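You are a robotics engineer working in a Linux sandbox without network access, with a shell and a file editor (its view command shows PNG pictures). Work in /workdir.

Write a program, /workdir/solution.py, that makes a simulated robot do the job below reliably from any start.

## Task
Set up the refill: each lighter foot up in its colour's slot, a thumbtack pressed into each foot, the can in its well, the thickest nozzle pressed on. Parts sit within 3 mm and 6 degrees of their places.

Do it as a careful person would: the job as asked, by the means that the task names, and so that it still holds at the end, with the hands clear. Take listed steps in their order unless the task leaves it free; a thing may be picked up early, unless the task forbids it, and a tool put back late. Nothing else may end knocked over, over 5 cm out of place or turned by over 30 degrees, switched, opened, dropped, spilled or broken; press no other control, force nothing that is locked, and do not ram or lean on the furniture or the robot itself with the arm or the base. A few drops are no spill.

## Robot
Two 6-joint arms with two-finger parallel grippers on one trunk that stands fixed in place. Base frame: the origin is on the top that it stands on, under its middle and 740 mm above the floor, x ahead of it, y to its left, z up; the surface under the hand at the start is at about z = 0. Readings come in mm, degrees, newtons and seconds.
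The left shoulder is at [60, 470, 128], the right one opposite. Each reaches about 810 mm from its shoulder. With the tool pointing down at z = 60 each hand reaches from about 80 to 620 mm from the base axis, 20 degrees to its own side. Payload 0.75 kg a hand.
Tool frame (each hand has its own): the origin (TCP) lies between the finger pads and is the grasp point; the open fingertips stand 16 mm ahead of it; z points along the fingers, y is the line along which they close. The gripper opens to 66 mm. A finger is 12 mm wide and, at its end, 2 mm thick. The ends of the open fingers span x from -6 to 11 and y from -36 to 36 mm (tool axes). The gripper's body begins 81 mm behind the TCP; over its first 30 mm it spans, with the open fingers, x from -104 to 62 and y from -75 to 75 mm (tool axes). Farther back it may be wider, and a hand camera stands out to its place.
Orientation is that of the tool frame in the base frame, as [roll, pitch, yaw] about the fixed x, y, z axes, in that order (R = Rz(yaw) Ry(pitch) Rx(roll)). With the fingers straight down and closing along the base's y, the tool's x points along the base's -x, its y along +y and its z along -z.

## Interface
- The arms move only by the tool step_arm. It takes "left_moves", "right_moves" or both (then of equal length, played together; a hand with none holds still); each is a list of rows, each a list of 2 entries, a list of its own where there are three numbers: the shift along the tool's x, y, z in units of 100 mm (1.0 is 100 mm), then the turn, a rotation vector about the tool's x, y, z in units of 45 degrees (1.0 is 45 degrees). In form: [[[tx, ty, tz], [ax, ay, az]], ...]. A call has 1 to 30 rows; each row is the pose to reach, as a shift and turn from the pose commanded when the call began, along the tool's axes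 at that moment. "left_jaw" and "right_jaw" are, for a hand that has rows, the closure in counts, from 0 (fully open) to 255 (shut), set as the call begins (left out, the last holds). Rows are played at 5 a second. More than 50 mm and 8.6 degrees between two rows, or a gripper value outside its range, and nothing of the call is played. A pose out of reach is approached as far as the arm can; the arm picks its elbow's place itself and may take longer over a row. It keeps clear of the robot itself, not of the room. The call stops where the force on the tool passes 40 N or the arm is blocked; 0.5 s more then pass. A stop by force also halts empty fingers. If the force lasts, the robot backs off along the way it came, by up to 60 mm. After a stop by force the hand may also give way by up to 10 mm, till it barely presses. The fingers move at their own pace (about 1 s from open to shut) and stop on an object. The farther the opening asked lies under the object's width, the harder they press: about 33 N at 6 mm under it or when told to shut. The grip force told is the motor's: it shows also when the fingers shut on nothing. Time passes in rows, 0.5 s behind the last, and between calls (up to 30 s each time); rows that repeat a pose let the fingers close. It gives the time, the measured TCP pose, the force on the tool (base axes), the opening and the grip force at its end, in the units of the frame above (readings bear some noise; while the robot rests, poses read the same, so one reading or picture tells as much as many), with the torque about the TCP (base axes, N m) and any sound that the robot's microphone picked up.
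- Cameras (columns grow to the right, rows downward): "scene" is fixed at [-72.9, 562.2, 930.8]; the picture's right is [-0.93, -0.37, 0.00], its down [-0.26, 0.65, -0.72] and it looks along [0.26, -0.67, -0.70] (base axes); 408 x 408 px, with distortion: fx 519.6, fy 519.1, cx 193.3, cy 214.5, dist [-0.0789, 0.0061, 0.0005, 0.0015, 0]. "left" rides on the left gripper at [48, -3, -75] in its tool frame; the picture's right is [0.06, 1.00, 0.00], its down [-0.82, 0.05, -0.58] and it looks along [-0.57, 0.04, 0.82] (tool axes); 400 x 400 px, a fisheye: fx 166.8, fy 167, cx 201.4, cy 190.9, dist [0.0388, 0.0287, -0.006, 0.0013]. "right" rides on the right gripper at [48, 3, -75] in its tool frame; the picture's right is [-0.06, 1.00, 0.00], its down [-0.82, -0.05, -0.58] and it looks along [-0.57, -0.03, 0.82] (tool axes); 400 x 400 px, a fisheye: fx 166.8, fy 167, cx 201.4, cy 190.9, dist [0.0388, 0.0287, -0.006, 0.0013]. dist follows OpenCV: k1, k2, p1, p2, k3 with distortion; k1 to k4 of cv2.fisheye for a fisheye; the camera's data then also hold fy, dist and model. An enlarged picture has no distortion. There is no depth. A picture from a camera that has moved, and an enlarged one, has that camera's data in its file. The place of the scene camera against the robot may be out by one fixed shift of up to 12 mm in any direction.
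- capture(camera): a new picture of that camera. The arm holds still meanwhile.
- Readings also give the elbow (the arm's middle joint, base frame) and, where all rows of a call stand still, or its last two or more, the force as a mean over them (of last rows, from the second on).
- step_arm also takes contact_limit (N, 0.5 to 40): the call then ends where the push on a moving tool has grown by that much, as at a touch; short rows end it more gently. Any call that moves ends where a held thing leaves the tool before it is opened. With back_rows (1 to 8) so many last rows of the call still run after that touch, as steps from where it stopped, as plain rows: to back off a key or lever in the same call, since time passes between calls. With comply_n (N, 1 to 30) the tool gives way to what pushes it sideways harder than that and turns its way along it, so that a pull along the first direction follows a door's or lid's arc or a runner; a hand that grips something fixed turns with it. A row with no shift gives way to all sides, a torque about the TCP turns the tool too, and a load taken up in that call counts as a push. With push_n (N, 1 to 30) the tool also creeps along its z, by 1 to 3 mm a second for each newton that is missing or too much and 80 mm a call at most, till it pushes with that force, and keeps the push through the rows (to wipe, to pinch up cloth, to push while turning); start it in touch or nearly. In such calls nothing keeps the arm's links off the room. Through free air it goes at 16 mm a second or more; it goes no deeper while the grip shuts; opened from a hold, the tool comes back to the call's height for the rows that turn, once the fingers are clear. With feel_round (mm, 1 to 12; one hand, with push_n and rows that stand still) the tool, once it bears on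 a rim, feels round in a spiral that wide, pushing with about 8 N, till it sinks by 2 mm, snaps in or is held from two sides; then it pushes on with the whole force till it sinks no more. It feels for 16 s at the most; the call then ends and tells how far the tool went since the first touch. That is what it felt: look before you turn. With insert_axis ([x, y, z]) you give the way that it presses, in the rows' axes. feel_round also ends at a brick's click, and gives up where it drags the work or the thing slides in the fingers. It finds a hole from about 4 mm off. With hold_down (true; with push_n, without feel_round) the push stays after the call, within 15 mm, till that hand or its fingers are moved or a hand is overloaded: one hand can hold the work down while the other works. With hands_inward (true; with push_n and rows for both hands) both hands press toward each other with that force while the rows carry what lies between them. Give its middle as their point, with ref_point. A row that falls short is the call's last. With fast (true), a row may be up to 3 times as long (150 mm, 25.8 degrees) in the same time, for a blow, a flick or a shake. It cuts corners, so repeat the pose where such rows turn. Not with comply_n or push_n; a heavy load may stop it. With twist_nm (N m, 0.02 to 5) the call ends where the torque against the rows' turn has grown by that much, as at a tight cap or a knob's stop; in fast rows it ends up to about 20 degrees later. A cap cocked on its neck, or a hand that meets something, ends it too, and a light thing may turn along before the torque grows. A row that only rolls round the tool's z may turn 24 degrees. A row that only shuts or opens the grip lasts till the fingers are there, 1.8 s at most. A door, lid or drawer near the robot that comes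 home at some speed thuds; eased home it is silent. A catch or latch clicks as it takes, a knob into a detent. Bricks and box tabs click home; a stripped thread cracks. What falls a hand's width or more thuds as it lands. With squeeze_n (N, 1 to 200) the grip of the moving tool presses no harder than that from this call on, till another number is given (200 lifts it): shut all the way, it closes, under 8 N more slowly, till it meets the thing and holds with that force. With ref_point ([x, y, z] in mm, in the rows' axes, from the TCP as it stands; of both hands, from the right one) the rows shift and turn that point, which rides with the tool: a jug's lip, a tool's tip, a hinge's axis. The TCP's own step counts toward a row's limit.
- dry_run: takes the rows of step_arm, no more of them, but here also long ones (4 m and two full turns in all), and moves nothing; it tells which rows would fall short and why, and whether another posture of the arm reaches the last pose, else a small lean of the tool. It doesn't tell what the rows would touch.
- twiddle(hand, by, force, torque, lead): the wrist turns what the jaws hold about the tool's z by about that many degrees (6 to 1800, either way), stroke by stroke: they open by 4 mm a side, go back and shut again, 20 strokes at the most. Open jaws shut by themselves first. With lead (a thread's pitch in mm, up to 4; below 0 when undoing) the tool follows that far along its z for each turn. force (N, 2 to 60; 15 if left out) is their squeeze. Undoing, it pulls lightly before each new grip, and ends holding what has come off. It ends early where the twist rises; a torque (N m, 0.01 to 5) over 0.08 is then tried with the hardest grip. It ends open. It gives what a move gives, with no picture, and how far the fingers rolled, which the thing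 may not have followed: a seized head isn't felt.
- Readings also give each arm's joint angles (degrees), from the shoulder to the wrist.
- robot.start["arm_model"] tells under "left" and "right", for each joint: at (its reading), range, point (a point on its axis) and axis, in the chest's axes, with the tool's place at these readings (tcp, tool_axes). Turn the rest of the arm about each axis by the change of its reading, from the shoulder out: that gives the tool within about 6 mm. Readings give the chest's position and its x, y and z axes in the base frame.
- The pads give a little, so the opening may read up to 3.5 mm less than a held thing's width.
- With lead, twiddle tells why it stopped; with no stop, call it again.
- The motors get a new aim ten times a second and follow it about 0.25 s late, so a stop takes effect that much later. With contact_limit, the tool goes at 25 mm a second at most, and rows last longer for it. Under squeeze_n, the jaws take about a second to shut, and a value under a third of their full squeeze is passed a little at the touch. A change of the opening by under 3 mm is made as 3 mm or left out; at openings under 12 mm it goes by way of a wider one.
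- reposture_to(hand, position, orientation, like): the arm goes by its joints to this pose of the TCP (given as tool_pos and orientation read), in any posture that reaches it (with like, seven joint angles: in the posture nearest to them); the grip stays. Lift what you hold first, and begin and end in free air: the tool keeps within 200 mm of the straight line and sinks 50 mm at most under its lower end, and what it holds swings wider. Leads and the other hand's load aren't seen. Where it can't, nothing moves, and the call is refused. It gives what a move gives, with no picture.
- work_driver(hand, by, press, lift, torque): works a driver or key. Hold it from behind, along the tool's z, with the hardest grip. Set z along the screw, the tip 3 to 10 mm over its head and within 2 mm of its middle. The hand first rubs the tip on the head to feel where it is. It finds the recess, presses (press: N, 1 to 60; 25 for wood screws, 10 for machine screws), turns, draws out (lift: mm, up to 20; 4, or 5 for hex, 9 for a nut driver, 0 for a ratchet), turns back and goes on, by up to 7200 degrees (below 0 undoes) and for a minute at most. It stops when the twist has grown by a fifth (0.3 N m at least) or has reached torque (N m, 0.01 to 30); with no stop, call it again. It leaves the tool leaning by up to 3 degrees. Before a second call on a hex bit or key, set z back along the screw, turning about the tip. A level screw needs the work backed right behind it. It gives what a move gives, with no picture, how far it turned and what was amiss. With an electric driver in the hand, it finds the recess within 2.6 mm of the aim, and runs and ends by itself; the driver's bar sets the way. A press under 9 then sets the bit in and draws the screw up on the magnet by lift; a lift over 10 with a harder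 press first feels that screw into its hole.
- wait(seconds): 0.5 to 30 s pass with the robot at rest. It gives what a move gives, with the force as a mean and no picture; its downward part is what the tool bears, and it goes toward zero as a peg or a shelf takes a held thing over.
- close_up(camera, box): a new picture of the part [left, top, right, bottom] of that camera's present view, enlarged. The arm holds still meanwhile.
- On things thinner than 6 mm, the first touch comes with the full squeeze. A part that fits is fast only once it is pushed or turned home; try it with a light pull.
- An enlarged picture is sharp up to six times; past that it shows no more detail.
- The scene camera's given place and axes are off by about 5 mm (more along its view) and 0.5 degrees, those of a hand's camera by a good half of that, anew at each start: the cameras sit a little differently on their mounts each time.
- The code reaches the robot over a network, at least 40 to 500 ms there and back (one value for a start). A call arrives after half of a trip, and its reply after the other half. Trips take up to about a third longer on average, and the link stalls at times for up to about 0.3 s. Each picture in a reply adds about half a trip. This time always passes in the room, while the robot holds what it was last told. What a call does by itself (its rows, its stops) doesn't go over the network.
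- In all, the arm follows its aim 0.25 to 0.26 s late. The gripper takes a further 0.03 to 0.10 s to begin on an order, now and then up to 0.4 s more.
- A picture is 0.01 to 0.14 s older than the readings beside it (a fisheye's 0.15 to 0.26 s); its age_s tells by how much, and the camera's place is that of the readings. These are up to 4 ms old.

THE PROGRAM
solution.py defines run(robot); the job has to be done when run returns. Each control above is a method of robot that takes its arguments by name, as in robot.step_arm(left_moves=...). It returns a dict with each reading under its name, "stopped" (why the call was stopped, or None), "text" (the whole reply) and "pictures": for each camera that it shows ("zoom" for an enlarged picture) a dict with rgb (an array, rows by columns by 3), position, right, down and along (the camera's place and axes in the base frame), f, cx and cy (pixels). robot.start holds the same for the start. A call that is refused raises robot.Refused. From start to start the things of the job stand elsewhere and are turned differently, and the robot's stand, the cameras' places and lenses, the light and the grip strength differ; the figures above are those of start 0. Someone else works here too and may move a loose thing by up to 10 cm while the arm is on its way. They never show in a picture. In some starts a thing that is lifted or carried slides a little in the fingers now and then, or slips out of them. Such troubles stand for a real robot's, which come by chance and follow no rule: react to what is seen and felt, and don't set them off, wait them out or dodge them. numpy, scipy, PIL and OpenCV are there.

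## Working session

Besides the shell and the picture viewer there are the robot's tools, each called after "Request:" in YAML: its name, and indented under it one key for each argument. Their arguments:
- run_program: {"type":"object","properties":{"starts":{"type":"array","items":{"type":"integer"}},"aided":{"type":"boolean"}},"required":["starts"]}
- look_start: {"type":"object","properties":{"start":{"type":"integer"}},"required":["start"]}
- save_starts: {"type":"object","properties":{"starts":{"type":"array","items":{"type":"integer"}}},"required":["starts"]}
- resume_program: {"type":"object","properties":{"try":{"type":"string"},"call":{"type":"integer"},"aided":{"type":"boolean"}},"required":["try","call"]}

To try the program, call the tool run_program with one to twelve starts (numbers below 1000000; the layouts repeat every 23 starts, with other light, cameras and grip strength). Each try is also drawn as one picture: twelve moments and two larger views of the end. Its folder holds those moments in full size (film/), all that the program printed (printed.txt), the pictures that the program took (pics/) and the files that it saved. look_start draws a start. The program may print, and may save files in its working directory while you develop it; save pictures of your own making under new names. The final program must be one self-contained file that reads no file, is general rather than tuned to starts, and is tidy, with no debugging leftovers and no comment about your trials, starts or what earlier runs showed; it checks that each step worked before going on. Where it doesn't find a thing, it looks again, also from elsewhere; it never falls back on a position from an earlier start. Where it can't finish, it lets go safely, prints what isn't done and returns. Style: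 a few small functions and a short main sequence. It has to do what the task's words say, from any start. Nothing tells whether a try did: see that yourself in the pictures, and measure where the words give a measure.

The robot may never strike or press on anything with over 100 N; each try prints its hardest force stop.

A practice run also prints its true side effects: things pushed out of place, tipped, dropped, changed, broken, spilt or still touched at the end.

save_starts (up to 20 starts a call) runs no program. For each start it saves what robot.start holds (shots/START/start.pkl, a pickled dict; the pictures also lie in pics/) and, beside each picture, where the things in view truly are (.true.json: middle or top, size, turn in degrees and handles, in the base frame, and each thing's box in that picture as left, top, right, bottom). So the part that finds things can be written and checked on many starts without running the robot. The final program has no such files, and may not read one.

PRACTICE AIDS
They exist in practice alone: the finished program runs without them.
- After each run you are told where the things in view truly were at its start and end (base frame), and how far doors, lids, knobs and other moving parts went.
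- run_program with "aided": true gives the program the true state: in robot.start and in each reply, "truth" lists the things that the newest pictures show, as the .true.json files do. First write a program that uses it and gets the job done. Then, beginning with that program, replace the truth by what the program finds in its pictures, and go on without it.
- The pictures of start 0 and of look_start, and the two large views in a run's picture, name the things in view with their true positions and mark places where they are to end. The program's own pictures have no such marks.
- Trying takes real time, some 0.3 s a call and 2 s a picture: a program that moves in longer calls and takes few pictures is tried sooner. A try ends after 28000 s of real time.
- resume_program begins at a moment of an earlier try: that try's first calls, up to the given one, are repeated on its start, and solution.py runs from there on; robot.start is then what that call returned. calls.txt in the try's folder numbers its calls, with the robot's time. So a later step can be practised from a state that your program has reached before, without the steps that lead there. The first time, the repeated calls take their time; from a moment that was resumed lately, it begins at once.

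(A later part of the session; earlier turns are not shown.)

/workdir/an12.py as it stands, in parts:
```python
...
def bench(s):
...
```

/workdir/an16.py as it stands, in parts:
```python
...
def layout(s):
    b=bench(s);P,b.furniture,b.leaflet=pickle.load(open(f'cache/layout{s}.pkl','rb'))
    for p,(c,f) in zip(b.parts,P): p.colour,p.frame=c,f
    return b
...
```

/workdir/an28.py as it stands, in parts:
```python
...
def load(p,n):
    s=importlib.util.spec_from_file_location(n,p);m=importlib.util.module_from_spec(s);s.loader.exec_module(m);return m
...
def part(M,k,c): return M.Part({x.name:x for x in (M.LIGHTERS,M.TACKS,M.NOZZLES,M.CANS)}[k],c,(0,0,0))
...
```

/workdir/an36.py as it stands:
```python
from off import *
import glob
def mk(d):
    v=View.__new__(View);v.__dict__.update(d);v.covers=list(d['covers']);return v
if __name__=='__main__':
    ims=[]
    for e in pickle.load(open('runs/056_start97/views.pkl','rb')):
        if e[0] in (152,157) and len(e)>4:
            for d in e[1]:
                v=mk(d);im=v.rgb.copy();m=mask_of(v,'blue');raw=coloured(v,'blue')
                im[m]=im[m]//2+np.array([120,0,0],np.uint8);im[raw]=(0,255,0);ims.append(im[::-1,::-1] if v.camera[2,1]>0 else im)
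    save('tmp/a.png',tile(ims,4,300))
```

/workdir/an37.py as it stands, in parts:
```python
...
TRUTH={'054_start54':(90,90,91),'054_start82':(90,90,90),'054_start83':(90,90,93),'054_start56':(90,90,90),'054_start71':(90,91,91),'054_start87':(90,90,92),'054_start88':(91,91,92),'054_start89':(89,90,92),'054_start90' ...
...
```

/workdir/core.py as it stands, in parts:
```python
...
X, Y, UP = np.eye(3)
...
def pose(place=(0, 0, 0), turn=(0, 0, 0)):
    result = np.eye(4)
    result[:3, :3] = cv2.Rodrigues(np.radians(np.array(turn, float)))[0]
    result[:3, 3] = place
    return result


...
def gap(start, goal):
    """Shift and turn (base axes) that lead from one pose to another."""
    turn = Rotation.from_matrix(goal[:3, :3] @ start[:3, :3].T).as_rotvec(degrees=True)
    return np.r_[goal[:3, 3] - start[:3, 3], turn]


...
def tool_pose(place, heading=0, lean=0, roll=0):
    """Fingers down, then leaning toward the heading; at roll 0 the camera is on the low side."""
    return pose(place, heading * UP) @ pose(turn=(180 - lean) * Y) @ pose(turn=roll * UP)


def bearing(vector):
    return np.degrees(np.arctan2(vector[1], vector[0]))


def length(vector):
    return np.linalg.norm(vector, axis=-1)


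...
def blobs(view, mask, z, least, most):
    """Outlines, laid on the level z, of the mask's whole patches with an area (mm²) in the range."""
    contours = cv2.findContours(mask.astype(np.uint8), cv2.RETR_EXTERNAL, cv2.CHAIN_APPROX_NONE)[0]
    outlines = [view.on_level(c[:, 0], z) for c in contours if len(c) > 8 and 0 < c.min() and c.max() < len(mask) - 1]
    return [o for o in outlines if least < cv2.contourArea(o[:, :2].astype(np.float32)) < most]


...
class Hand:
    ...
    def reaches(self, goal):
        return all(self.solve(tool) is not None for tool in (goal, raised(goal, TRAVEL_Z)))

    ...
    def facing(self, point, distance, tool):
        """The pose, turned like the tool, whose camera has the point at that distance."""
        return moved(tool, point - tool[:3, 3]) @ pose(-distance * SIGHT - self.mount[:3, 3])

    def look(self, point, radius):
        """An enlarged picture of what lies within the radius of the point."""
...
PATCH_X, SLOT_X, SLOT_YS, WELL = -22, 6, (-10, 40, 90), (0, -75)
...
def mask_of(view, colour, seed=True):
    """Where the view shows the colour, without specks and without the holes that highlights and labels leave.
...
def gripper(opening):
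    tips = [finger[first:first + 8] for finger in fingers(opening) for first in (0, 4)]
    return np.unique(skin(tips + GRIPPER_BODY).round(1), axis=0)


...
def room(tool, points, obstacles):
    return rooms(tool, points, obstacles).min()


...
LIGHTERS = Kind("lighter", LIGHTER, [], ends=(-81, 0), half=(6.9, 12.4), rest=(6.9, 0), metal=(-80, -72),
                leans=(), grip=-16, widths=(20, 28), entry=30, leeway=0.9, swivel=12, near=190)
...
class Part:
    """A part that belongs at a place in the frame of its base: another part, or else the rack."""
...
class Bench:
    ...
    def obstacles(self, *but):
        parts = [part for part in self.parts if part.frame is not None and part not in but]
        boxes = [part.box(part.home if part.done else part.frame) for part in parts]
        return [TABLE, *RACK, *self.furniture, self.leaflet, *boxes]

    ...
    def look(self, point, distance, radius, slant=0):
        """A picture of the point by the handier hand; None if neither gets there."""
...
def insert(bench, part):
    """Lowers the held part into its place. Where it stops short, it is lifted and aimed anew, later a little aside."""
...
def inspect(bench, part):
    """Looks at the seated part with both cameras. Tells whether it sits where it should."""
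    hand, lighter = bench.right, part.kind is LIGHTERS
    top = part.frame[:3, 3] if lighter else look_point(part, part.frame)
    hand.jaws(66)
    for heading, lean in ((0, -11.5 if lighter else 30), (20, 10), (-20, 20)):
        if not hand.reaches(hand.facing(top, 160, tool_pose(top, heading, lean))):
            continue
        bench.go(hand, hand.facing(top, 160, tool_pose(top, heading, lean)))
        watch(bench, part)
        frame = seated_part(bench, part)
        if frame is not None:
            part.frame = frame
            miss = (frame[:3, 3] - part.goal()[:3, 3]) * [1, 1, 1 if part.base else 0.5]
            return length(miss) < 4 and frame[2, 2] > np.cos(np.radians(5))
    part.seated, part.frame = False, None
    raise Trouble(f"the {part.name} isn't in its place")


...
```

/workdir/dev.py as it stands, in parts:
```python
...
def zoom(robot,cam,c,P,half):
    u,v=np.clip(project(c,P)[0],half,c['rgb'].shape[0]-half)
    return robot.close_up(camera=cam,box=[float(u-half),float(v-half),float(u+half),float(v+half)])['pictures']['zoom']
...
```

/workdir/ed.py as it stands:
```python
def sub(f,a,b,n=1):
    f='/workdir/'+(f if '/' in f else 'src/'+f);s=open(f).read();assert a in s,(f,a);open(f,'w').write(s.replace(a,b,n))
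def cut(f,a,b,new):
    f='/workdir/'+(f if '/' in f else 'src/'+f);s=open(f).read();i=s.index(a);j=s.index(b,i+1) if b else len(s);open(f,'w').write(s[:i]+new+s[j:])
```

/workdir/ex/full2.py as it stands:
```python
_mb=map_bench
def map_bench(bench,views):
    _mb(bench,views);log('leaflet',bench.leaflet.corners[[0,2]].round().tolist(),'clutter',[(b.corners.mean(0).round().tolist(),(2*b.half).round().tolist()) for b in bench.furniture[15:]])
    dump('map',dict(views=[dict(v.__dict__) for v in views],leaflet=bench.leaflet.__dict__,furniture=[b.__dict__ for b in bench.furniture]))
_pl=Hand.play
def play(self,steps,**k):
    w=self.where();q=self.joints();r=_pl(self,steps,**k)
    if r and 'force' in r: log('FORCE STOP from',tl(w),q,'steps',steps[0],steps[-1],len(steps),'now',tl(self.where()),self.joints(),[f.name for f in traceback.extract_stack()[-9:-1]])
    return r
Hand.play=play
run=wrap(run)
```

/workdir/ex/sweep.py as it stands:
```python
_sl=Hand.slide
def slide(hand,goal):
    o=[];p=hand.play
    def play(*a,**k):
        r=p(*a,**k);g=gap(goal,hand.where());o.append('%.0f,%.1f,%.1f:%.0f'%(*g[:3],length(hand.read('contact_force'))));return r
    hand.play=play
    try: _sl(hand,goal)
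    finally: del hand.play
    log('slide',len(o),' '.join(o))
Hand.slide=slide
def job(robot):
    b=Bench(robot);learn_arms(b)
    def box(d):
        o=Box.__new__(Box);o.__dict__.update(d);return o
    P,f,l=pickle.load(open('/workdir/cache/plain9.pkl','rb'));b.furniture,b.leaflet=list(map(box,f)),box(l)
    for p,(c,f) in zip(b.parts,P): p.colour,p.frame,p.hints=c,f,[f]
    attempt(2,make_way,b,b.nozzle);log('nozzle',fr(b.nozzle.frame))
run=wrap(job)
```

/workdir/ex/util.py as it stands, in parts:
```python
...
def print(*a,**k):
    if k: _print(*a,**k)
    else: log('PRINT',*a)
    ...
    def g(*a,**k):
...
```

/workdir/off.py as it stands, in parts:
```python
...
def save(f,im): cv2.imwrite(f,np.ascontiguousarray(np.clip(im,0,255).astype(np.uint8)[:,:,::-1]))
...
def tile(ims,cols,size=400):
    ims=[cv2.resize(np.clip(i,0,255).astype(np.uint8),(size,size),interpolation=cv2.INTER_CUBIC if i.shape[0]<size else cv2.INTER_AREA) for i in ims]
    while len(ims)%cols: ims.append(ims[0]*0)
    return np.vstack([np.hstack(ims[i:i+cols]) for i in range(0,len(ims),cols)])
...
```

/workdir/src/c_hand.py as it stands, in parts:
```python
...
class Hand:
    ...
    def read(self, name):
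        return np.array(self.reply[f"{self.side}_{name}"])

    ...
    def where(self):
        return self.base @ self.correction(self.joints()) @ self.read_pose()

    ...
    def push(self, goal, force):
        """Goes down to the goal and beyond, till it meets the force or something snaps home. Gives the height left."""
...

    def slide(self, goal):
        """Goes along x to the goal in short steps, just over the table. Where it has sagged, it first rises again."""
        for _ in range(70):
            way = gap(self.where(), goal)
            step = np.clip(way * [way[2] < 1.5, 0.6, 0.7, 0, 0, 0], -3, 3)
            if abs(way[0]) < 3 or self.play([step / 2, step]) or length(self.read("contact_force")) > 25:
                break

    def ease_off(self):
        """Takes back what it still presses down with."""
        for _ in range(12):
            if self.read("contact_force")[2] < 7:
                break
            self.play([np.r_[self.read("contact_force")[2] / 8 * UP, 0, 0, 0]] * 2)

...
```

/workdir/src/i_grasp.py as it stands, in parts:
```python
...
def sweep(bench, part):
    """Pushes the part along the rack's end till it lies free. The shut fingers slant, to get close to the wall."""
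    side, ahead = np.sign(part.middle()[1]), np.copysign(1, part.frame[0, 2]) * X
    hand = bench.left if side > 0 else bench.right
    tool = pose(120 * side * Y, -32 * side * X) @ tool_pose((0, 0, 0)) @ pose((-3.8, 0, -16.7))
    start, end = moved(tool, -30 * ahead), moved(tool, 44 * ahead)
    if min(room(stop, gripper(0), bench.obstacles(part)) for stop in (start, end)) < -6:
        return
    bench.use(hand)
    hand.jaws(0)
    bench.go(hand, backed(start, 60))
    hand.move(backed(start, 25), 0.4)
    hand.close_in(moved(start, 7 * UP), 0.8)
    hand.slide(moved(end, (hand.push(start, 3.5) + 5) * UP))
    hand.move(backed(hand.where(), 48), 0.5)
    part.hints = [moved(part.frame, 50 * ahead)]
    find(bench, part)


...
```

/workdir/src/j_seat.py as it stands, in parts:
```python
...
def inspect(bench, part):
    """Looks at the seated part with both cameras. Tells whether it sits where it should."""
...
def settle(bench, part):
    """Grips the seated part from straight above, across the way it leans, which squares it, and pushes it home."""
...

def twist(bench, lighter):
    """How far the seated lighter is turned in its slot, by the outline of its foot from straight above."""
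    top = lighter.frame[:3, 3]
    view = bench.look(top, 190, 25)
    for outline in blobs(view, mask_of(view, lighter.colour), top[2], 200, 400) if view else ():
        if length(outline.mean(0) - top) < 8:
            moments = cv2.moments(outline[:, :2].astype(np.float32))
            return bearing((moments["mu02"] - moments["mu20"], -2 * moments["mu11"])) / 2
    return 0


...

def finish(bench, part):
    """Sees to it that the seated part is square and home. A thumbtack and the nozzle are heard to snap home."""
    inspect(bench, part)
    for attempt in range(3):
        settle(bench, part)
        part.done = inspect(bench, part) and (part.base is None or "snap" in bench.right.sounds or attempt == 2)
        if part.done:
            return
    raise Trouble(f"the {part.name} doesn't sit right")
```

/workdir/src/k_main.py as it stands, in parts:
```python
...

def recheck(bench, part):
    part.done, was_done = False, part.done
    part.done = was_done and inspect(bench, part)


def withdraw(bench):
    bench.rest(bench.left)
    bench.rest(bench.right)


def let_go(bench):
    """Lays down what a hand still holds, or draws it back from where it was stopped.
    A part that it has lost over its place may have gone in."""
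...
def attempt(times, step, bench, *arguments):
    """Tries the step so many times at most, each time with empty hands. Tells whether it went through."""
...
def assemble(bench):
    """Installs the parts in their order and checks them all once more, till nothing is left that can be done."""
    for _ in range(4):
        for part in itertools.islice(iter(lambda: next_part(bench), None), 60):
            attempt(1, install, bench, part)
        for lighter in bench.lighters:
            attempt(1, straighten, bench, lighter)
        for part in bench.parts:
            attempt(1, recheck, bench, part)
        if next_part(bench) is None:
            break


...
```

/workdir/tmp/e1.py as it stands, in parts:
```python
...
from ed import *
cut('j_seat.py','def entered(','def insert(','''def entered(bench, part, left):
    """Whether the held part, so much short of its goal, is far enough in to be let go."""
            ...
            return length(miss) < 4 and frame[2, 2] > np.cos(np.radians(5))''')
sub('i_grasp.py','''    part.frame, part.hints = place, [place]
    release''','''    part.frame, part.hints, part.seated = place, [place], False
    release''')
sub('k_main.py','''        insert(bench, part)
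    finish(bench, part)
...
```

Request:
run_program:
  starts: [32,101]

```text
start 32: the program ran to its end; ended at 264 s after 104 calls; force stops 1, the hardest at 40 N; side effects: none; picture: runs/059_start32/film.png
truly, at the start (base frame, mm): empty lighter middle [80.0, -272.0, 7.0], turned 13.0 degrees; empty lighter middle [161.0, -356.0, 7.0], turned 2.0 degrees; empty lighter middle [249.0, -388.0, 7.0], turned -1.0 degrees; small gas can middle [125.0, -93.0, 70.0], turned -105.0 degrees; thumbtack middle [259.0, -9.0, 4.0], turned -161.0 degrees; thumbtack middle [263.0, -93.0, 4.0], turned 166.0 degrees; thumbtack middle [235.0, -210.0, 4.0], turned 63.0 degrees; thick adapter nozzle middle [307.0, -46.0, 7.0], turned -93.0 degrees; burner tube middle [285.0, 295.0, 104.0], turned -90.0 degrees; wind shield middle [285.0, 295.0, 109.0], turned -90.0 degrees; burner leaflet middle [564.0, 325.0, 133.0], turned -90.0 degrees; bench burner middle [285.0, 295.0, 38.0], turned -90.0 degrees; scrap tray middle [215.0, 455.0, 9.0], turned -90.0 degrees; refill leaflet middle [539.0, -194.0, 133.0], turned -89.0 degrees; light switch rocker middle [686.0, -500.0, 453.0], turned to 7.0 degrees (shut -7.0, open 7.0); thin adapter nozzle middle [195.0, -270.0, 20.0], turned -90.0 degrees
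truly, at the end (base frame, mm): empty lighter middle [80.0, -272.0, 7.0], turned 13.0 degrees; empty lighter middle [161.0, -356.0, 7.0], turned 2.0 degrees; empty lighter middle [249.0, -388.0, 7.0], turned -1.0 degrees; small gas can middle [125.0, -93.0, 70.0], turned -105.0 degrees; thumbtack middle [259.0, -9.0, 4.0], turned -161.0 degrees; thumbtack middle [263.0, -93.0, 4.0], turned 166.0 degrees; thumbtack middle [235.0, -210.0, 4.0], turned 63.0 degrees; thick adapter nozzle middle [292.0, -43.0, 5.0], turned -102.0 degrees; sooty jet middle [245.0, 165.0, 21.0], turned -90.0 degrees; middling adapter nozzle middle [195.0, -190.0, 20.0], turned -90.0 degrees; new jet middle [205.0, 165.0, 21.0], turned -90.0 degrees; refill leaflet middle [539.0, -194.0, 133.0], turned -89.0 degrees; wind shield middle [285.0, 295.0, 109.0], turned -90.0 degrees; burner tube middle [285.0, 295.0, 104.0], turned -90.0 degrees; bench burner middle [285.0, 295.0, 38.0], turned -90.0 degrees; light switch rocker middle [686.0, -500.0, 453.0], turned to 7.0 degrees (shut -7.0, open 7.0)
truly, parts that move: light switch rocker turns from -7 (shut) to 7 (open) degrees: 7 at the start, 7 to 7 on the way, 7 at the end

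start 101: the program ran to its end; ended at 747 s after 294 calls; force stops 4, the hardest at 50 N; side effects: none; picture: runs/059_start101/film.png
truly, at the start (base frame, mm): empty lighter middle [81.0, -272.0, 7.0], turned 13.0 degrees; empty lighter middle [161.0, -356.0, 7.0], turned 2.0 degrees; empty lighter middle [249.0, -388.0, 7.0], turned -1.0 degrees; small gas can middle [125.0, -93.0, 70.0], turned -105.0 degrees; thumbtack middle [259.0, -9.0, 4.0], turned -161.0 degrees; burner tube middle [285.0, 295.0, 104.0], turned -90.0 degrees; wind shield middle [285.0, 295.0, 109.0], turned -90.0 degrees; burner leaflet middle [564.0, 325.0, 133.0], turned -90.0 degrees; scrap tray middle [215.0, 455.0, 9.0], turned -90.0 degrees; bench burner middle [285.0, 295.0, 38.0], turned -90.0 degrees; sooty jet middle [245.0, 165.0, 21.0], turned -90.0 degrees; new jet middle [205.0, 165.0, 21.0], turned -90.0 degrees; refill leaflet middle [539.0, -194.0, 133.0], turned -89.0 degrees; light switch rocker middle [686.0, -500.0, 453.0], turned to 7.0 degrees (shut -7.0, open 7.0)
truly, at the end (base frame, mm): empty lighter middle [81.0, -272.0, 7.0], turned 13.0 degrees; empty lighter middle [161.0, -356.0, 7.0], turned 2.0 degrees; empty lighter middle [249.0, -388.0, 7.0], turned -1.0 degrees; small gas can middle [125.0, -93.0, 70.0], turned -105.0 degrees; thick adapter nozzle middle [348.0, -45.0, 3.0], turned -93.0 degrees; refill leaflet middle [539.0, -194.0, 133.0], turned -89.0 degrees; sooty jet middle [245.0, 165.0, 21.0], turned -90.0 degrees; burner tube middle [285.0, 295.0, 104.0], turned -90.0 degrees; wind shield middle [285.0, 295.0, 109.0], turned -90.0 degrees; thin adapter nozzle middle [195.0, -270.0, 20.0], turned -90.0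 degrees; new jet middle [205.0, 165.0, 21.0], turned -90.0 degrees; burner leaflet middle [564.0, 325.0, 133.0], turned -90.0 degrees; bench burner middle [285.0, 295.0, 38.0], turned -90.0 degrees; scrap tray middle [215.0, 455.0, 9.0], turned -90.0 degrees
truly, parts that move: light switch rocker turns from -7 (shut) to 7 (open) degrees: 7 at the start, 7 to 7 on the way, 7 at the end
```

```bash
cd /workdir && for s in 32 101; do echo == $s; f=$(ls -d runs/*_start$s | tail -1)/log.txt; grep -E "VAR|slide|spot@1|PRINT|nozzle \[" $f | sed 's/  */ /g; s/\[ /[/g' | cut -c1-900 | head -8; done
```

```text
== 32
 4 #3 VAR [np.True_]
 93 #66 slide 39 73,0.1,-4.8:10 73,0.1,-4.8:8 73,0.4,-4.4:7 73,1.2,-4.9:6 73,0.7,-3.1:6 73,1.1,-3.3:5 72,0.8,-2.9:4 73,0.1,-0.9:4 70,-1.3,-0.8:4 68,-1.4,-2.0:11 67,-0.6,-1.3:11 65,-0.1,-0.4:11 63,0.6,0.7:11 58,-0.0,-0.4:11 58,1.0,-0.1:10 56,1.4,1.0:11 55,1.4,1.0:9 55,1.3,1.0:8 55,1.3,1.0:9 51,-0.4,2.1:8 49,-0.9,2.2:9 42,-3.6,3.8:8 42,-1.6,3.7:10 41,0.2,3.8:11 41,0.8,3.7:11 41,0.4,3.5:12 41,0.5,3.5:13 41,0.6,3.4:13 41,0.5,3.0:14 40,0.4,3.1:15 40,0.8,2.9:16 40,0.7,3.2:17 40,0.4,3.1:18 39,0.4,3.1:20 39,-0.2,2.8:19 38,-0.9,2.7:21 38,-0.9,2.6:23 37,-0.8,2.5:22 37,-0.5,2.6:25
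 94 #67 PRINT Trouble: the left arm was stopped: stopped in row 2 (left hand): the force on the tool passed its limit at 40 N (the readings are from after the stop); the commanded pose is now the measured one.
 120 #78 spot@1 ['[-20.5 123.3 3.8] down176 0.93']
 264 #104 refit@2 nozzle [-18.7 123.4 3.8] down153 0.67 moved [1.8 0.1 -0. ] dz0.0
 264 #104 PRINT Trouble: the black nozzle on the blue can isn't as it was.
 264 #104 nozzle [-20.5 123.3 3.8] down176
== 101
 5 #4 VAR [np.False_]
 90 #57 slide 26 -74,-0.2,-7.0:11 -74,-0.3,-7.0:5 -74,-0.3,-7.0:3 -74,0.3,-6.9:3 -74,1.8,-6.8:6 -74,2.5,-6.9:4 -75,4.1,-6.6:5 -74,2.4,-3.4:4 -74,0.8,-1.7:5 -74,-0.7,0.5:4 -73,-2.6,3.2:3 -70,-1.4,3.7:2 -67,-0.5,4.3:4 -64,0.0,4.6:6 -61,-0.3,1.7:7 -58,0.1,-0.2:8 -54,-1.0,1.0:8 -54,-1.0,-0.3:8 -54,-1.2,-0.3:11 -54,-1.2,-0.3:12 -54,-1.2,-0.2:11 -54,-1.2,-0.1:15 -53,-1.1,0.1:17 -53,-1.1,0.1:23 -53,-1.2,0.1:21 -53,-1.3,0.2:26
 108 #65 spot@1 []
 365 #150 refit@5 nozzle [-2.1 120. 5.8] down168 0.88 moved [1. 1. -0.] dz0.0
 450 #180 PRINT Trouble: the black nozzle on the blue can isn't in the hand.
 563 #248 slide 36 -73,1.2,-7.0:6 -73,1.3,-7.0:6 -75,0.9,-6.0:6 -74,0.1,-4.4:6 -75,0.7,-4.5:4 -74,-0.1,-2.7:5 -74,0.4,-2.7:4 -75,0.7,-2.7:5 -75,1.3,-2.4:4 -75,1.1,-2.0:5 -75,-0.7,0.6:6 -75,-0.9,1.6:5 -72,-0.7,3.5:3 -69,0.0,4.6:3 -66,-0.5,6.5:7 -63,-0.9,6.1:8 -60,-1.1,3.4:7 -56,-0.5,1.3:9 -53,-1.6,0.1:9 -50,-0.3,-0.1:7 -47,-0.2,0.3:8 -45,-1.2,1.6:9 -41,0.1,-0.1:8 -37,1.2,-0.9:8 -35,-0.5,-0.8:8 -32,-0.4,-0.2:8 -30,-1.0,-0.3:8 -26,-0.3,0.4:9 -23,0.0,-0.3:8 -20,0.3,-0.4:10 -16,0.7,0.5:9 -13,1.0,0.4:8 -11,0.1,0.4:10 -8,1.3,-0.2:8 -4,-1.5,-0.2:9 -2,-0.8,0.4:9
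 712 #280 refit@9 nozzle [39.6 103.4 3.8] down-149 0.87 moved [-1.3 0. -0. ] dz0.0
 712 #280 spot@10 ['[42. 104.2 0. ] tilt[-0. -0.] yaw0 0.71']
```

```bash
cd /workdir && cat > /tmp/p5.py <<'EOF'
import sys;sys.path.insert(0,'/workdir')
from ed import *
sub('i_grasp.py','np.copysign(1, part.frame[0, 2]) * X','np.copysign(1, part.frame[0, 3]) * X')
sub('i_grasp.py','pose(120 * side * Y','pose(119 * side * Y')
sub('i_grasp.py','(hand.push(start, 3.5) + 5) * UP','(hand.push(start, 3.5) + 3) * UP')
cut('c_hand.py','    def slide','    def ease_off','''    def slide(self, goal):
        """Goes along x to the goal in short steps, just over the table. Where it has sagged, it first rises again."""
        for _ in range(70):
            way, force = gap(self.where(), goal), self.read("contact_force")
            step = np.clip(way * [way[2] < 1, 0.6, 0.7, 0, 0, 0], -3, 3)
            step[2] = max(step[2], np.clip(force[2] - 8, -3, 1))
            if abs(way[0]) < 3 or length(force) > 25 or self.play([step / 2, step]):
                break

''')
sub('ex/sweep.py',"'%.0f,%.1f,%.1f:%.0f'%(*g[:3],length(hand.read('contact_force')))","'%.0f,%.1f,%.1f:%.0f/%.0f'%(hand.where()[0,3]-3.8,*g[1:3],*hand.read('contact_force')[[0,2]])")
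EOF
python /tmp/p5.py; ./build.sh ex/sweep.py
```

```text
(no output)
```

Request:
run_program:
  starts: [32,101]

```text
start 32: the program ran to its end; ended at 193 s after 113 calls; force stops 0; side effects: none; picture: runs/060_start32/film.png
truly, at the start (base frame, mm): empty lighter middle [80.0, -272.0, 7.0], turned 13.0 degrees; empty lighter middle [161.0, -356.0, 7.0], turned 2.0 degrees; empty lighter middle [249.0, -388.0, 7.0], turned -1.0 degrees; small gas can middle [125.0, -93.0, 70.0], turned -105.0 degrees; thumbtack middle [259.0, -9.0, 4.0], turned -161.0 degrees; thumbtack middle [263.0, -93.0, 4.0], turned 166.0 degrees; thumbtack middle [235.0, -210.0, 4.0], turned 63.0 degrees; thick adapter nozzle middle [307.0, -46.0, 7.0], turned -93.0 degrees; burner tube middle [285.0, 295.0, 104.0], turned -90.0 degrees; wind shield middle [285.0, 295.0, 109.0], turned -90.0 degrees; burner leaflet middle [564.0, 325.0, 133.0], turned -90.0 degrees; bench burner middle [285.0, 295.0, 38.0], turned -90.0 degrees; scrap tray middle [215.0, 455.0, 9.0], turned -90.0 degrees; refill leaflet middle [539.0, -194.0, 133.0], turned -89.0 degrees; light switch rocker middle [686.0, -500.0, 453.0], turned to 7.0 degrees (shut -7.0, open 7.0); thin adapter nozzle middle [195.0, -270.0, 20.0], turned -90.0 degrees
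truly, at the end (base frame, mm): empty lighter middle [80.0, -272.0, 7.0], turned 13.0 degrees; empty lighter middle [161.0, -356.0, 7.0], turned 2.0 degrees; empty lighter middle [249.0, -388.0, 7.0], turned -1.0 degrees; small gas can middle [125.0, -93.0, 70.0], turned -105.0 degrees; thumbtack middle [259.0, -9.0, 4.0], turned -161.0 degrees; thumbtack middle [235.0, -210.0, 4.0], turned 63.0 degrees; thick adapter nozzle middle [143.0, -206.0, 3.0], turned 96.0 degrees; middling adapter nozzle middle [195.0, -190.0, 20.0], turned -90.0 degrees; thin adapter nozzle middle [195.0, -270.0, 20.0], turned -90.0 degrees; burner tube middle [285.0, 295.0, 104.0], turned -90.0 degrees; wind shield middle [285.0, 295.0, 109.0], turned -90.0 degrees; burner leaflet middle [564.0, 325.0, 133.0], turned -90.0 degrees; scrap tray middle [215.0, 455.0, 9.0], turned -90.0 degrees; bench burner middle [285.0, 295.0, 38.0], turned -90.0 degrees; new jet middle [205.0, 165.0, 21.0], turned -90.0 degrees; refill leaflet middle [539.0, -194.0, 133.0], turned -89.0 degrees
truly, parts that move: light switch rocker turns from -7 (shut) to 7 (open) degrees: 7 at the start, 7 to 7 on the way, 7 at the end

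start 101: the program ran to its end; ended at 193 s after 119 calls; force stops 0; side effects: none; picture: runs/060_start101/film.png
truly, at the start (base frame, mm): empty lighter middle [81.0, -272.0, 7.0], turned 13.0 degrees; empty lighter middle [161.0, -356.0, 7.0], turned 2.0 degrees; empty lighter middle [249.0, -388.0, 7.0], turned -1.0 degrees; small gas can middle [125.0, -93.0, 70.0], turned -105.0 degrees; thumbtack middle [259.0, -9.0, 4.0], turned -161.0 degrees; burner tube middle [285.0, 295.0, 104.0], turned -90.0 degrees; wind shield middle [285.0, 295.0, 109.0], turned -90.0 degrees; burner leaflet middle [564.0, 325.0, 133.0], turned -90.0 degrees; scrap tray middle [215.0, 455.0, 9.0], turned -90.0 degrees; bench burner middle [285.0, 295.0, 38.0], turned -90.0 degrees; sooty jet middle [245.0, 165.0, 21.0], turned -90.0 degrees; new jet middle [205.0, 165.0, 21.0], turned -90.0 degrees; refill leaflet middle [539.0, -194.0, 133.0], turned -89.0 degrees; light switch rocker middle [686.0, -500.0, 453.0], turned to 7.0 degrees (shut -7.0, open 7.0)
truly, at the end (base frame, mm): empty lighter middle [81.0, -272.0, 7.0], turned 13.0 degrees; empty lighter middle [161.0, -356.0, 7.0], turned 2.0 degrees; small gas can middle [125.0, -93.0, 70.0], turned -105.0 degrees; thumbtack middle [235.0, -210.0, 4.0], turned 63.0 degrees; thick adapter nozzle middle [143.0, -205.0, 3.0], turned 93.0 degrees; middling adapter nozzle middle [195.0, -190.0, 20.0], turned -90.0 degrees; thin adapter nozzle middle [195.0, -270.0, 20.0], turned -90.0 degrees; burner tube middle [285.0, 295.0, 104.0], turned -90.0 degrees; wind shield middle [285.0, 295.0, 109.0], turned -90.0 degrees; burner leaflet middle [564.0, 325.0, 133.0], turned -90.0 degrees;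 bench burner middle [285.0, 295.0, 38.0], turned -90.0 degrees; scrap tray middle [215.0, 455.0, 9.0], turned -90.0 degrees; refill leaflet middle [539.0, -194.0, 133.0], turned -89.0 degrees
truly, parts that move: light switch rocker turns from -7 (shut) to 7 (open) degrees: 7 at the start, 7 to 7 on the way, 7 at the end
```

```bash
cd /workdir && for s in 32 101; do echo == $s; f=$(ls -d runs/*_start$s | tail -1)/log.txt; grep -E "VAR|slide|spot@1|PRINT|nozzle \[" $f | sed 's/  */ /g; s/\[ /[/g' | cut -c1-900 | head -8; done
```

```text
== 32
 106 #69 slide 40 28,-0.1,-3.0:-7/3 28,-0.2,-3.0:-6/2 28,0.1,-2.9:-4/-0 28,0.3,-2.9:-3/-0 28,0.6,-2.9:-1/-0 28,1.1,-2.7:-3/-1 28,0.6,-1.6:-3/-2 29,0.5,-0.4:-3/-1 28,0.3,-0.3:0/-1 25,-0.7,-1.1:6/-2 25,-0.7,-1.0:4/-3 23,1.5,-2.5:7/-3 22,0.6,-2.5:3/-4 21,0.8,-1.5:3/-4 21,0.9,-1.6:1/-4 20,0.5,-1.4:0/-5 20,-0.1,0.4:-1/-5 19,-1.5,2.6:4/-4 16,-1.2,1.0:6/-3 15,0.2,0.8:7/-3 11,-0.1,0.2:6/-2 7,-0.0,0.2:6/-3 4,0.4,0.5:6/-2 2,0.4,0.8:4/-2 1,0.5,0.4:6/-3 -4,-0.4,0.3:6/-3 -5,-0.1,0.1:6/-2 -10,0.3,0.2:6/-2 -13,-0.7,-0.1:6/-3 -15,0.1,-0.1:6/-2 -17,0.3,-0.1:6/-2 -23,0.1,-1.6:5/-4 -23,0.0,-0.7:5/-4 -26,-0.3,-0.3:5/-4 -29,-0.3,0.4:5/-4 -31,-0.3,0.4:5/-4 -35,0.2,0.1:5/-3 -38,-0.1,-0.1:5/-4 -40,-0.0,-0.3:5/-3 -43,-0.1,-0.2:5/-4
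 126 #77 spot@1 ['[-62.2 122.4 3.8] down175 0.88']
 140 #85 refit@2 nozzle [-61.7 122.7 3.8] down176 0.93 moved [0.5 0.3 -0. ] dz0.0
 193 #113 nozzle [-153.6 -40. 4.6] down-0
== 101
 101 #68 slide 39 30,0.3,-3.0:-4/4 30,0.2,-3.0:-4/4 30,0.3,-2.9:-4/2 29,0.8,-2.9:-4/-0 29,1.0,-2.9:-2/-0 29,1.2,-3.1:-0/-0 29,1.3,-1.8:-3/-2 30,1.1,-0.9:-2/-2 28,0.1,-0.7:2/-2 25,0.0,-2.5:5/-2 25,0.2,-2.5:6/-4 24,0.2,-2.4:2/-4 24,0.8,-2.4:0/-4 24,1.1,-2.0:1/-4 24,1.3,-1.3:1/-6 23,0.9,-0.6:2/-5 21,-0.9,2.1:2/-4 19,-1.9,3.0:6/-4 17,-0.2,1.2:7/-3 15,-0.4,0.1:7/-3 11,-1.1,0.1:7/-2 8,-0.4,0.8:6/-3 5,0.7,0.3:5/-2 2,-0.3,-0.2:6/-3 -1,0.0,-0.1:6/-3 -3,-0.3,-0.1:6/-3 -8,-0.6,0.8:6/-3 -10,0.6,0.1:6/-4 -12,-0.1,-0.2:5/-3 -15,-0.6,-0.2:5/-2 -19,0.1,-0.3:6/-3 -23,0.1,-0.6:5/-3 -25,-0.2,-0.0:5/-4 -28,0.3,0.8:4/-3 -32,0.4,0.4:5/-5 -35,0.1,-0.3:5/-4 -38,1.2,0.7:5/-3 -41,-0.6,0.5:5/-2 -43,0.0,-0.7:5/-3
 120 #76 spot@1 ['[-61.1 120.5 3.8] down180 0.91']
 134 #86 refit@2 nozzle [-60.9 120.4 3.8] down179 0.94 moved [0.1 -0. -0. ] dz0.0
 193 #119 nozzle [-153.6 -40. 4.6] down-0
```

```bash
cd /workdir && cat > an49.py <<'EOF'
import json,os
from off import *
ims=[]
for run,first,last in (('057_start97',1355,1400),('057_start100',1315,1340)):
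    L=[l for l in open(f'runs/{run}/calls.txt')]
    fs=sorted(glob.glob(f'runs/{run}/pics/*zoom.json'),key=lambda p:int(os.path.basename(p).split('_')[0]))
    for f in fs[-24:]:
        j=json.load(open(f));a=np.array(j['along'])
        if a[2]<-.9 and j['position'][2]>262:
            im=cv2.imread(f[:-4]+'png')[:,:,::-1];print(os.path.basename(f),j['position'],a,j['f']);ims.append(np.clip(im*(170/np.percentile(im,85)),0,255))
save('tmp/a.png',tile(ims[:8],4,300))
EOF
python an49.py
```

```text
Traceback (most recent call last):
  File "/workdir/an49.py", line 11, in <module>
    save('tmp/a.png',tile(ims[:8],4,300))
                     ~~~~^^^^^^^^^^^^^^^
  File "/workdir/off.py", line 20, in tile
    return np.vstack([np.hstack(ims[i:i+cols]) for i in range(0,len(ims),cols)])
           ~~~~~~~~~^^^^^^^^^^^^^^^^^^^^^^^^^^^^^^^^^^^^^^^^^^^^^^^^^^^^^^^^^^^^
ValueError: need at least one array to concatenate
```

View /workdir/tmp/a.png

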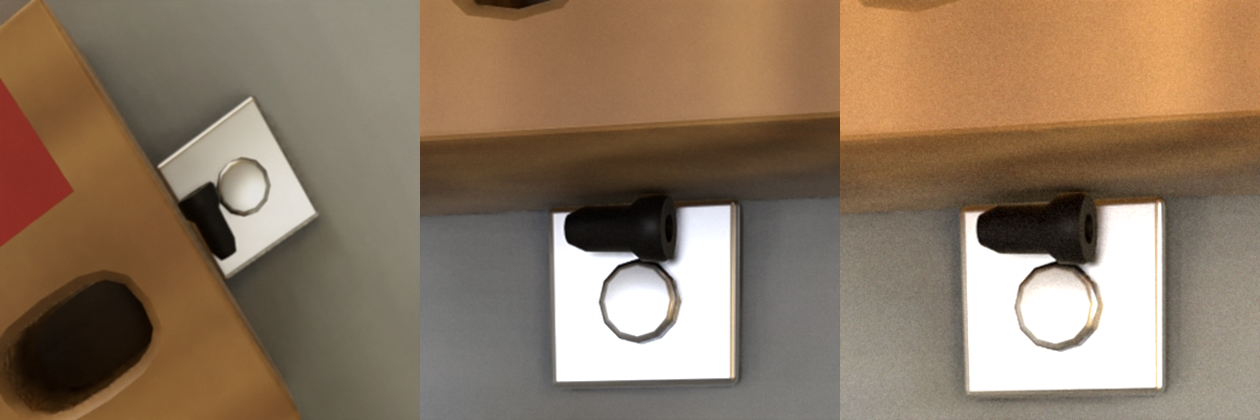

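```bash
cd /workdir && ls runs/057_start97/pics | sort -n | grep -c zoom.png; ls runs/057_start97/pics | sort -n | grep zoom.png | tail -26 | tr '\n' ' '; sed -n '1357,1363p' runs/057_start97/calls.txt | cut -c1-150; python - <<'EOF'
import json,glob,os
fs=sorted(glob.glob('/workdir/runs/057_start97/pics/*zoom.json'),key=lambda p:int(os.path.basename(p).split('_')[0]))
for f in fs[-23:-13]:
    j=json.load(open(f));print(os.path.basename(f),j['position'],j['along'],j['f'])
EOF
```

```text
164
1372_zoom.png 1373_zoom.png 1385_zoom.png 1386_zoom.png 1425_zoom.png 1426_zoom.png 1437_zoom.png 1459_zoom.png 1465_zoom.png 1471_zoom.png 1485_zoom.png 1486_zoom.png 1495_zoom.png 1496_zoom.png 1505_zoom.png 1506_zoom.png 1516_zoom.png 1517_zoom.png 1526_zoom.png 1527_zoom.png 1536_zoom.png 1537_zoom.png 1546_zoom.png 1547_zoom.png 1556_zoom.png 1557_zoom.png 1357 2478.1 s step_arm
1358 2479.5 s step_arm
1359 2483.6 s step_arm
1360 2484.6 s step_arm
1361 2486.3 s wait
1362 2486.4 s close_up
1363 2488.1 s step_arm
1386_zoom.json [351.3, -12.8, 265.7] [0.0675, -0.9956, -0.0659] 1165.8
1425_zoom.json [245.0, -290.4, 266.4] [0.9284, 0.062, -0.3664] 1095.2
1426_zoom.json [351.1, -16.0, 272.8] [0.071, -0.9967, -0.0407] 1097.2
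1437_zoom.json [316.1, -150.7, 255.8] [0.4365, -0.6256, -0.6466] 1119.8
1459_zoom.json [315.5, -134.3, 257.4] [0.0731, -0.0828, -0.9938] 1109.4
1465_zoom.json [316.0, -83.4, 257.1] [0.0766, -0.0771, -0.9941] 1107.4
1471_zoom.json [349.0, -24.0, 251.5] [-0.2602, -0.6103, -0.7482] 1111.5
1485_zoom.json [354.8, -226.7, 244.8] [0.4583, 0.0156, -0.8887] 556.2
1486_zoom.json [355.9, -30.5, 179.2] [0.0526, -0.9973, -0.0519] 622.4
1495_zoom.json [354.9, -173.7, 243.0] [0.4589, 0.0184, -0.8883] 554.2
```

```bash
cd /workdir && python - <<'EOF'
from off import *
ims=[cv2.imread(f'runs/057_start97/pics/{n}_zoom.png')[:,:,::-1] for n in (1437,1459,1465,1471)]
save('tmp/a.png',tile([np.clip(i*(170/np.percentile(i,85)),0,255) for i in ims],4,300))
EOF
```

```text
(no output)
```

View /workdir/tmp/a.png

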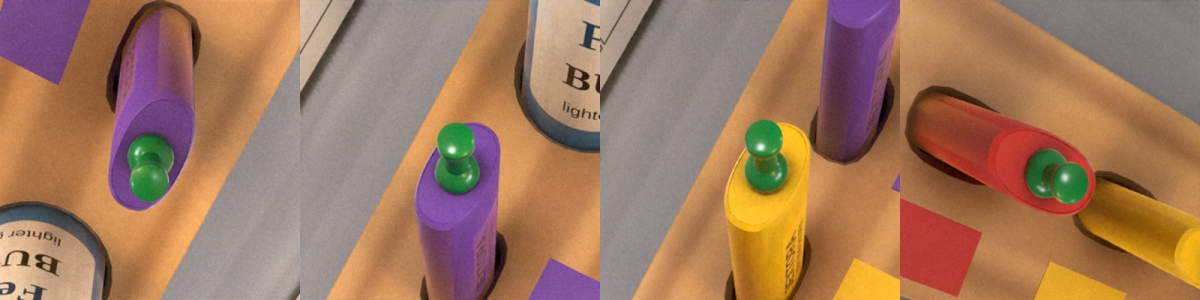

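```bash
cd /workdir && cat > /tmp/p6.py <<'EOF'
import sys;sys.path.insert(0,'/workdir')
from ed import *
cut('j_seat.py','def twist','def finish','''def twist(hand, lighter):
    """How far the seated lighter is turned in its slot, if the hand's camera sees its foot from straight above."""
    top = lighter.frame[:3, 3]
    view = hand.look(top, 25)
    for outline in blobs(view, mask_of(view, lighter.colour), top[2], 200, 400):
        if length(outline.mean(0) - top) < 8 and length(view.camera[:2, 3] - top[:2]) < 16:
            moments = cv2.moments(outline[:, :2].astype(np.float32))
            return bearing((moments["mu02"] - moments["mu20"], -2 * moments["mu11"])) / 2
    return 0


''')
sub('k_main.py','''        for lighter in bench.lighters:
            attempt(1, straighten, bench, lighter)
''','')
cut('k_main.py','def recheck','def withdraw','''def recheck(bench, part):
    """Looks at a finished part once more. A lighter that has since turned in its slot is squared again."""
    part.done, was_done = False, part.done
    part.done = was_done and inspect(bench, part)
    for _ in range(2 * (part.kind is LIGHTERS)):
        if not part.done or abs(twist(bench.right, part)) < 4:
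            break
        settle(bench, part)
        part.done = inspect(bench, part)


''')
EOF
python /tmp/p6.py; ./build.sh ex/full2.py; head -12 an37.py | cut -c1-250; cat > an50.py <<'EOF'
from an37 import *
import types
err=[]
T=dict(TRUTH);T.update({'057_start97':(90,90,90),'057_start100':(91,90,90),'057_start101':(90,91,93),'057_start32':(92,90,91)})
for run in T:
    E=[e for e in pickle.load(open(f'runs/{run}/views.pkl','rb')) if len(e)>4 and e[2]=='lighter' and len(e[1])==2 and e[5][2]==8]
    o=[]
    for e in E[-3:]:
        p=Part(LIGHTERS,e[3],(0,0,0));p.frame=e[6];v=mk(e[1][0]);v.covers=v.covers[:2];i=int(np.argmin(np.abs(np.array(SLOT_YS)-e[4][1,3])))
        t=twist(types.SimpleNamespace(look=lambda *a:v),p);o.append('%s (%d) off%.0f'%('NONE' if t==0 else '%.1f'%t,T[run][i]-90,length(v.camera[:2,3]-p.frame[:2,3])))
        if t: err.append(t-T[run][i]+90)
    print(run,' | '.join(o))
print(len(err),np.mean(err),np.std(err),np.abs(err).max())
EOF
python an50.py
```

```text
from an36 import *
TRUTH={'054_start54':(90,90,91),'054_start82':(90,90,90),'054_start83':(90,90,93),'054_start56':(90,90,90),'054_start71':(90,91,91),'054_start87':(90,90,92),'054_start88':(91,91,92),'054_start89':(89,90,92),'054_start90':(91,88,92),'054_start91':(90,
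def register(v,spread=(3,3,2,.5,.5,3)):
    c=v.covers;v.covers=c[:2]
    rack,_,share=fit_edges([v],np.eye(4),spread,lambda view,at:view.shown(at,RACK_EDGES),(16,10,6,4,3));v.covers=c
    if share>.4: v.camera=inverse(rack)@v.camera
    return share,gap(np.eye(4),rack)
if __name__=='__main__':
  R=[]
  for run in sys.argv[1:]:
    E=[e for e in pickle.load(open(f'runs/{run}/views.pkl','rb')) if len(e)>4 and e[2]=='lighter' and len(e[1])==2 and e[5][2]==8 and e[1][0]['camera'][2,2]<-.9]
    for k,e in enumerate(E):
054_start54 -0.0 (0) off4 | 0.3 (0) off1 | NONE (1) off60
054_start82 0.2 (0) off4 | 0.1 (0) off2 | -0.6 (0) off1
054_start83 0.9 (0) off7 | 0.5 (0) off6 | NONE (3) off63
054_start56 0.1 (0) off6 | 0.1 (0) off4 | NONE (0) off57
054_start71 -0.4 (0) off2 | 0.6 (1) off5 | NONE (1) off66
054_start87 0.4 (0) off3 | -0.2 (0) off2 | NONE (2) off60
054_start88 1.0 (1) off1 | 0.7 (1) off1 | NONE (2) off60
054_start89 -0.8 (-1) off3 | -0.2 (0) off3 | 1.2 (2) off4
054_start90 1.0 (1) off2 | -2.2 (-2) off3 | NONE (2) off63
054_start91 0.2 (0) off0 | -0.2 (-1) off3 | NONE (2) off62
056_start100 0.4 (1) off3 | -0.2 (0) off2 | NONE (0) off62
056_start101 -0.2 (0) off3 | 1.0 (1) off3 | NONE (-1) off2
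056_start95 0.9 (1) off3 | 2.6 (3) off2 | NONE (0) off56
056_start103 -0.1 (1) off7 | -0.5 (0) off4 | NONE (2) off56
057_start97 0.0 (0) off5 | -0.3 (0) off6 | -0.3 (0) off6
057_start100 0.4 (1) off2 | 0.0 (0) off2 | NONE (0) off62
057_start101 -0.0 (0) off5 | 0.6 (1) off1 | NONE (3) off1
057_start32 1.5 (2) off2 | -0.4 (0) off3 | 0.5 (1) off2
40 -0.1277028336421953 0.403388043292125 1.0855127166649652
```

```bash
cd /workdir && cat > an51.py <<'EOF'
from an16 import *
from an36 import mk
for s in (0,5,9,3):
    b=layout(s)
    for p in b.parts: p.frame=p.home;p.done=True
    for p in b.lighters:
        top=p.home[:3,3];o=[]
        for h in (0,-30,-60,-90,-120,30,60,90,180):
            g=b.right.facing(top,160,tool_pose(top,h,-11.5));o.append('%d:%s%.0f'%(h,'' if b.right.reaches(g) else 'X',room(g,gripper(66),b.obstacles())))
        print(s,top[1],*o)
ims=[]
for run in ('056_start101','057_start101'):
    e=[e for e in pickle.load(open(f'runs/{run}/views.pkl','rb')) if len(e)>4 and e[2]=='lighter' and len(e[1])==2 and e[5][2]==8][-1]
    v=mk(e[1][0]);v.covers=v.covers[:2];m=mask_of(v,e[3]);im=v.rgb*(170/np.mean(v.grey));ims+=[im[100:300,100:300],np.dstack([m*255]*3)[100:300,100:300]]
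    print([(o.mean(0),cv2.contourArea(o[:,:2].astype(np.float32))) for o in blobs(v,m,87,50,2000)])
save('tmp/a.png',tile(ims,4,300))
EOF
python an51.py
```

```text
0 -10.0 0:15 -30:2 -60:4 -90:22 -120:8 30:35 60:46 90:55 180:15
0 40.0 0:33 -30:38 -60:38 -90:55 -120:41 30:X41 60:X46 90:55 180:50
0 90.0 0:X33 -30:44 -60:47 -90:55 -120:X46 30:X41 60:X33 90:X56 180:51
5 -10.0 0:15 -30:2 -60:4 -90:22 -120:8 30:31 60:46 90:55 180:15
5 40.0 0:23 -30:33 -60:38 -90:55 -120:41 30:35 60:46 90:55 180:50
5 90.0 0:23 -30:33 -60:47 -90:55 -120:X46 30:X56 60:X33 90:56 180:51
9 -10.0 0:15 -30:2 -60:4 -90:22 -120:8 30:35 60:46 90:55 180:15
9 40.0 0:50 -30:38 -60:38 -90:55 -120:X41 30:45 60:46 90:55 180:50
9 90.0 0:50 -30:45 -60:47 -90:55 -120:X46 30:X56 60:X33 90:X56 180:51
3 -10.0 0:15 -30:2 -60:4 -90:22 -120:8 30:35 60:46 90:55 180:15
3 40.0 0:50 -30:38 -60:38 -90:55 -120:41 30:X45 60:X46 90:55 180:50
3 90.0 0:X50 -30:45 -60:47 -90:55 -120:X46 30:X56 60:X33 90:X56 180:51
[(array([ 6., 91., 87.]), 133.74205179273397), (array([-16.,  90.,  87.]), 284.7633544021155)]
[(array([ 6., 92., 87.]), 151.02219407776124), (array([-16.,  90.,  87.]), 286.1654350296194)]
```

View /workdir/tmp/a.png

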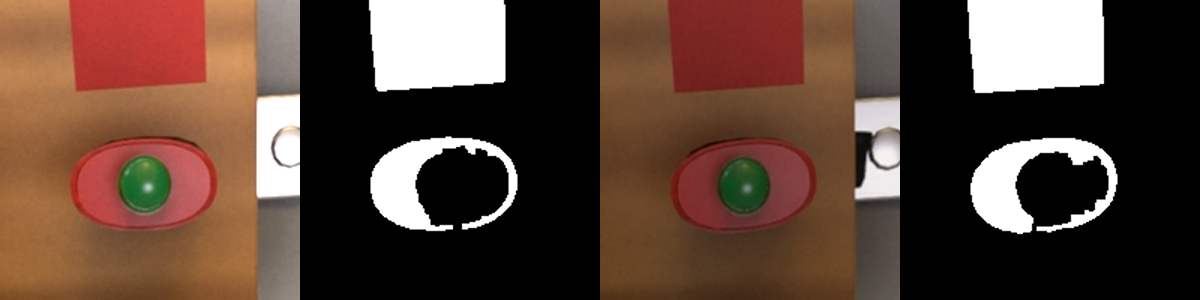

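```bash
cd /workdir && cat > /tmp/p7.py <<'EOF'
import sys;sys.path.insert(0,'/workdir')
from ed import *
sub('j_seat.py','top[2], 200, 400):','top[2], 60, 400):')
sub('j_seat.py','''        if length(outline.mean(0) - top) < 8 and length(view.camera[:2, 3] - top[:2]) < 16:
            moments = cv2.moments(outline[:, :2].astype(np.float32))
''','''        moments = cv2.moments(cv2.convexHull(outline[:, :2].astype(np.float32)))
        if length(outline.mean(0) - top) < 8 and length(view.camera[:2, 3] - top[:2]) < 16 and moments["m00"] > 230:
''')
sub('j_seat.py','''    for heading, lean in ((0, -11.5 if lighter else 30), (20, 10), (-20, 20)):''','''    for heading, lean in ([(0, -11.5), (-30, -11.5)] if lighter else [(0, 30)]) + [(20, 10), (-20, 20)]:''')
EOF
python /tmp/p7.py; ./build.sh ex/full2.py; python an50.py | tail -9; python lint.py;  awk 'length>120' core.py; timeout 500 python mock.py 83
```

```text
056_start100 0.2 (1) off3 | -0.1 (0) off2 | NONE (0) off62
056_start101 -0.3 (0) off3 | 1.0 (1) off3 | -1.0 (-1) off2
056_start95 0.6 (1) off3 | 2.5 (3) off2 | NONE (0) off56
056_start103 -0.1 (1) off7 | -0.6 (0) off4 | NONE (2) off56
057_start97 0.0 (0) off5 | -0.7 (0) off6 | -0.4 (0) off6
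057_start100 0.3 (1) off2 | 0.0 (0) off2 | NONE (0) off62
057_start101 -0.1 (0) off5 | 0.5 (1) off1 | 2.6 (3) off1
057_start32 1.4 (2) off2 | -0.4 (0) off3 | 0.5 (1) off2
42 -0.1734043874322874 0.42442793008650725 1.1108832264099533
unused run 1773
1479 #1084  PRINT The refill is set up.
1479 #1084  end real 45 cpu 45
```

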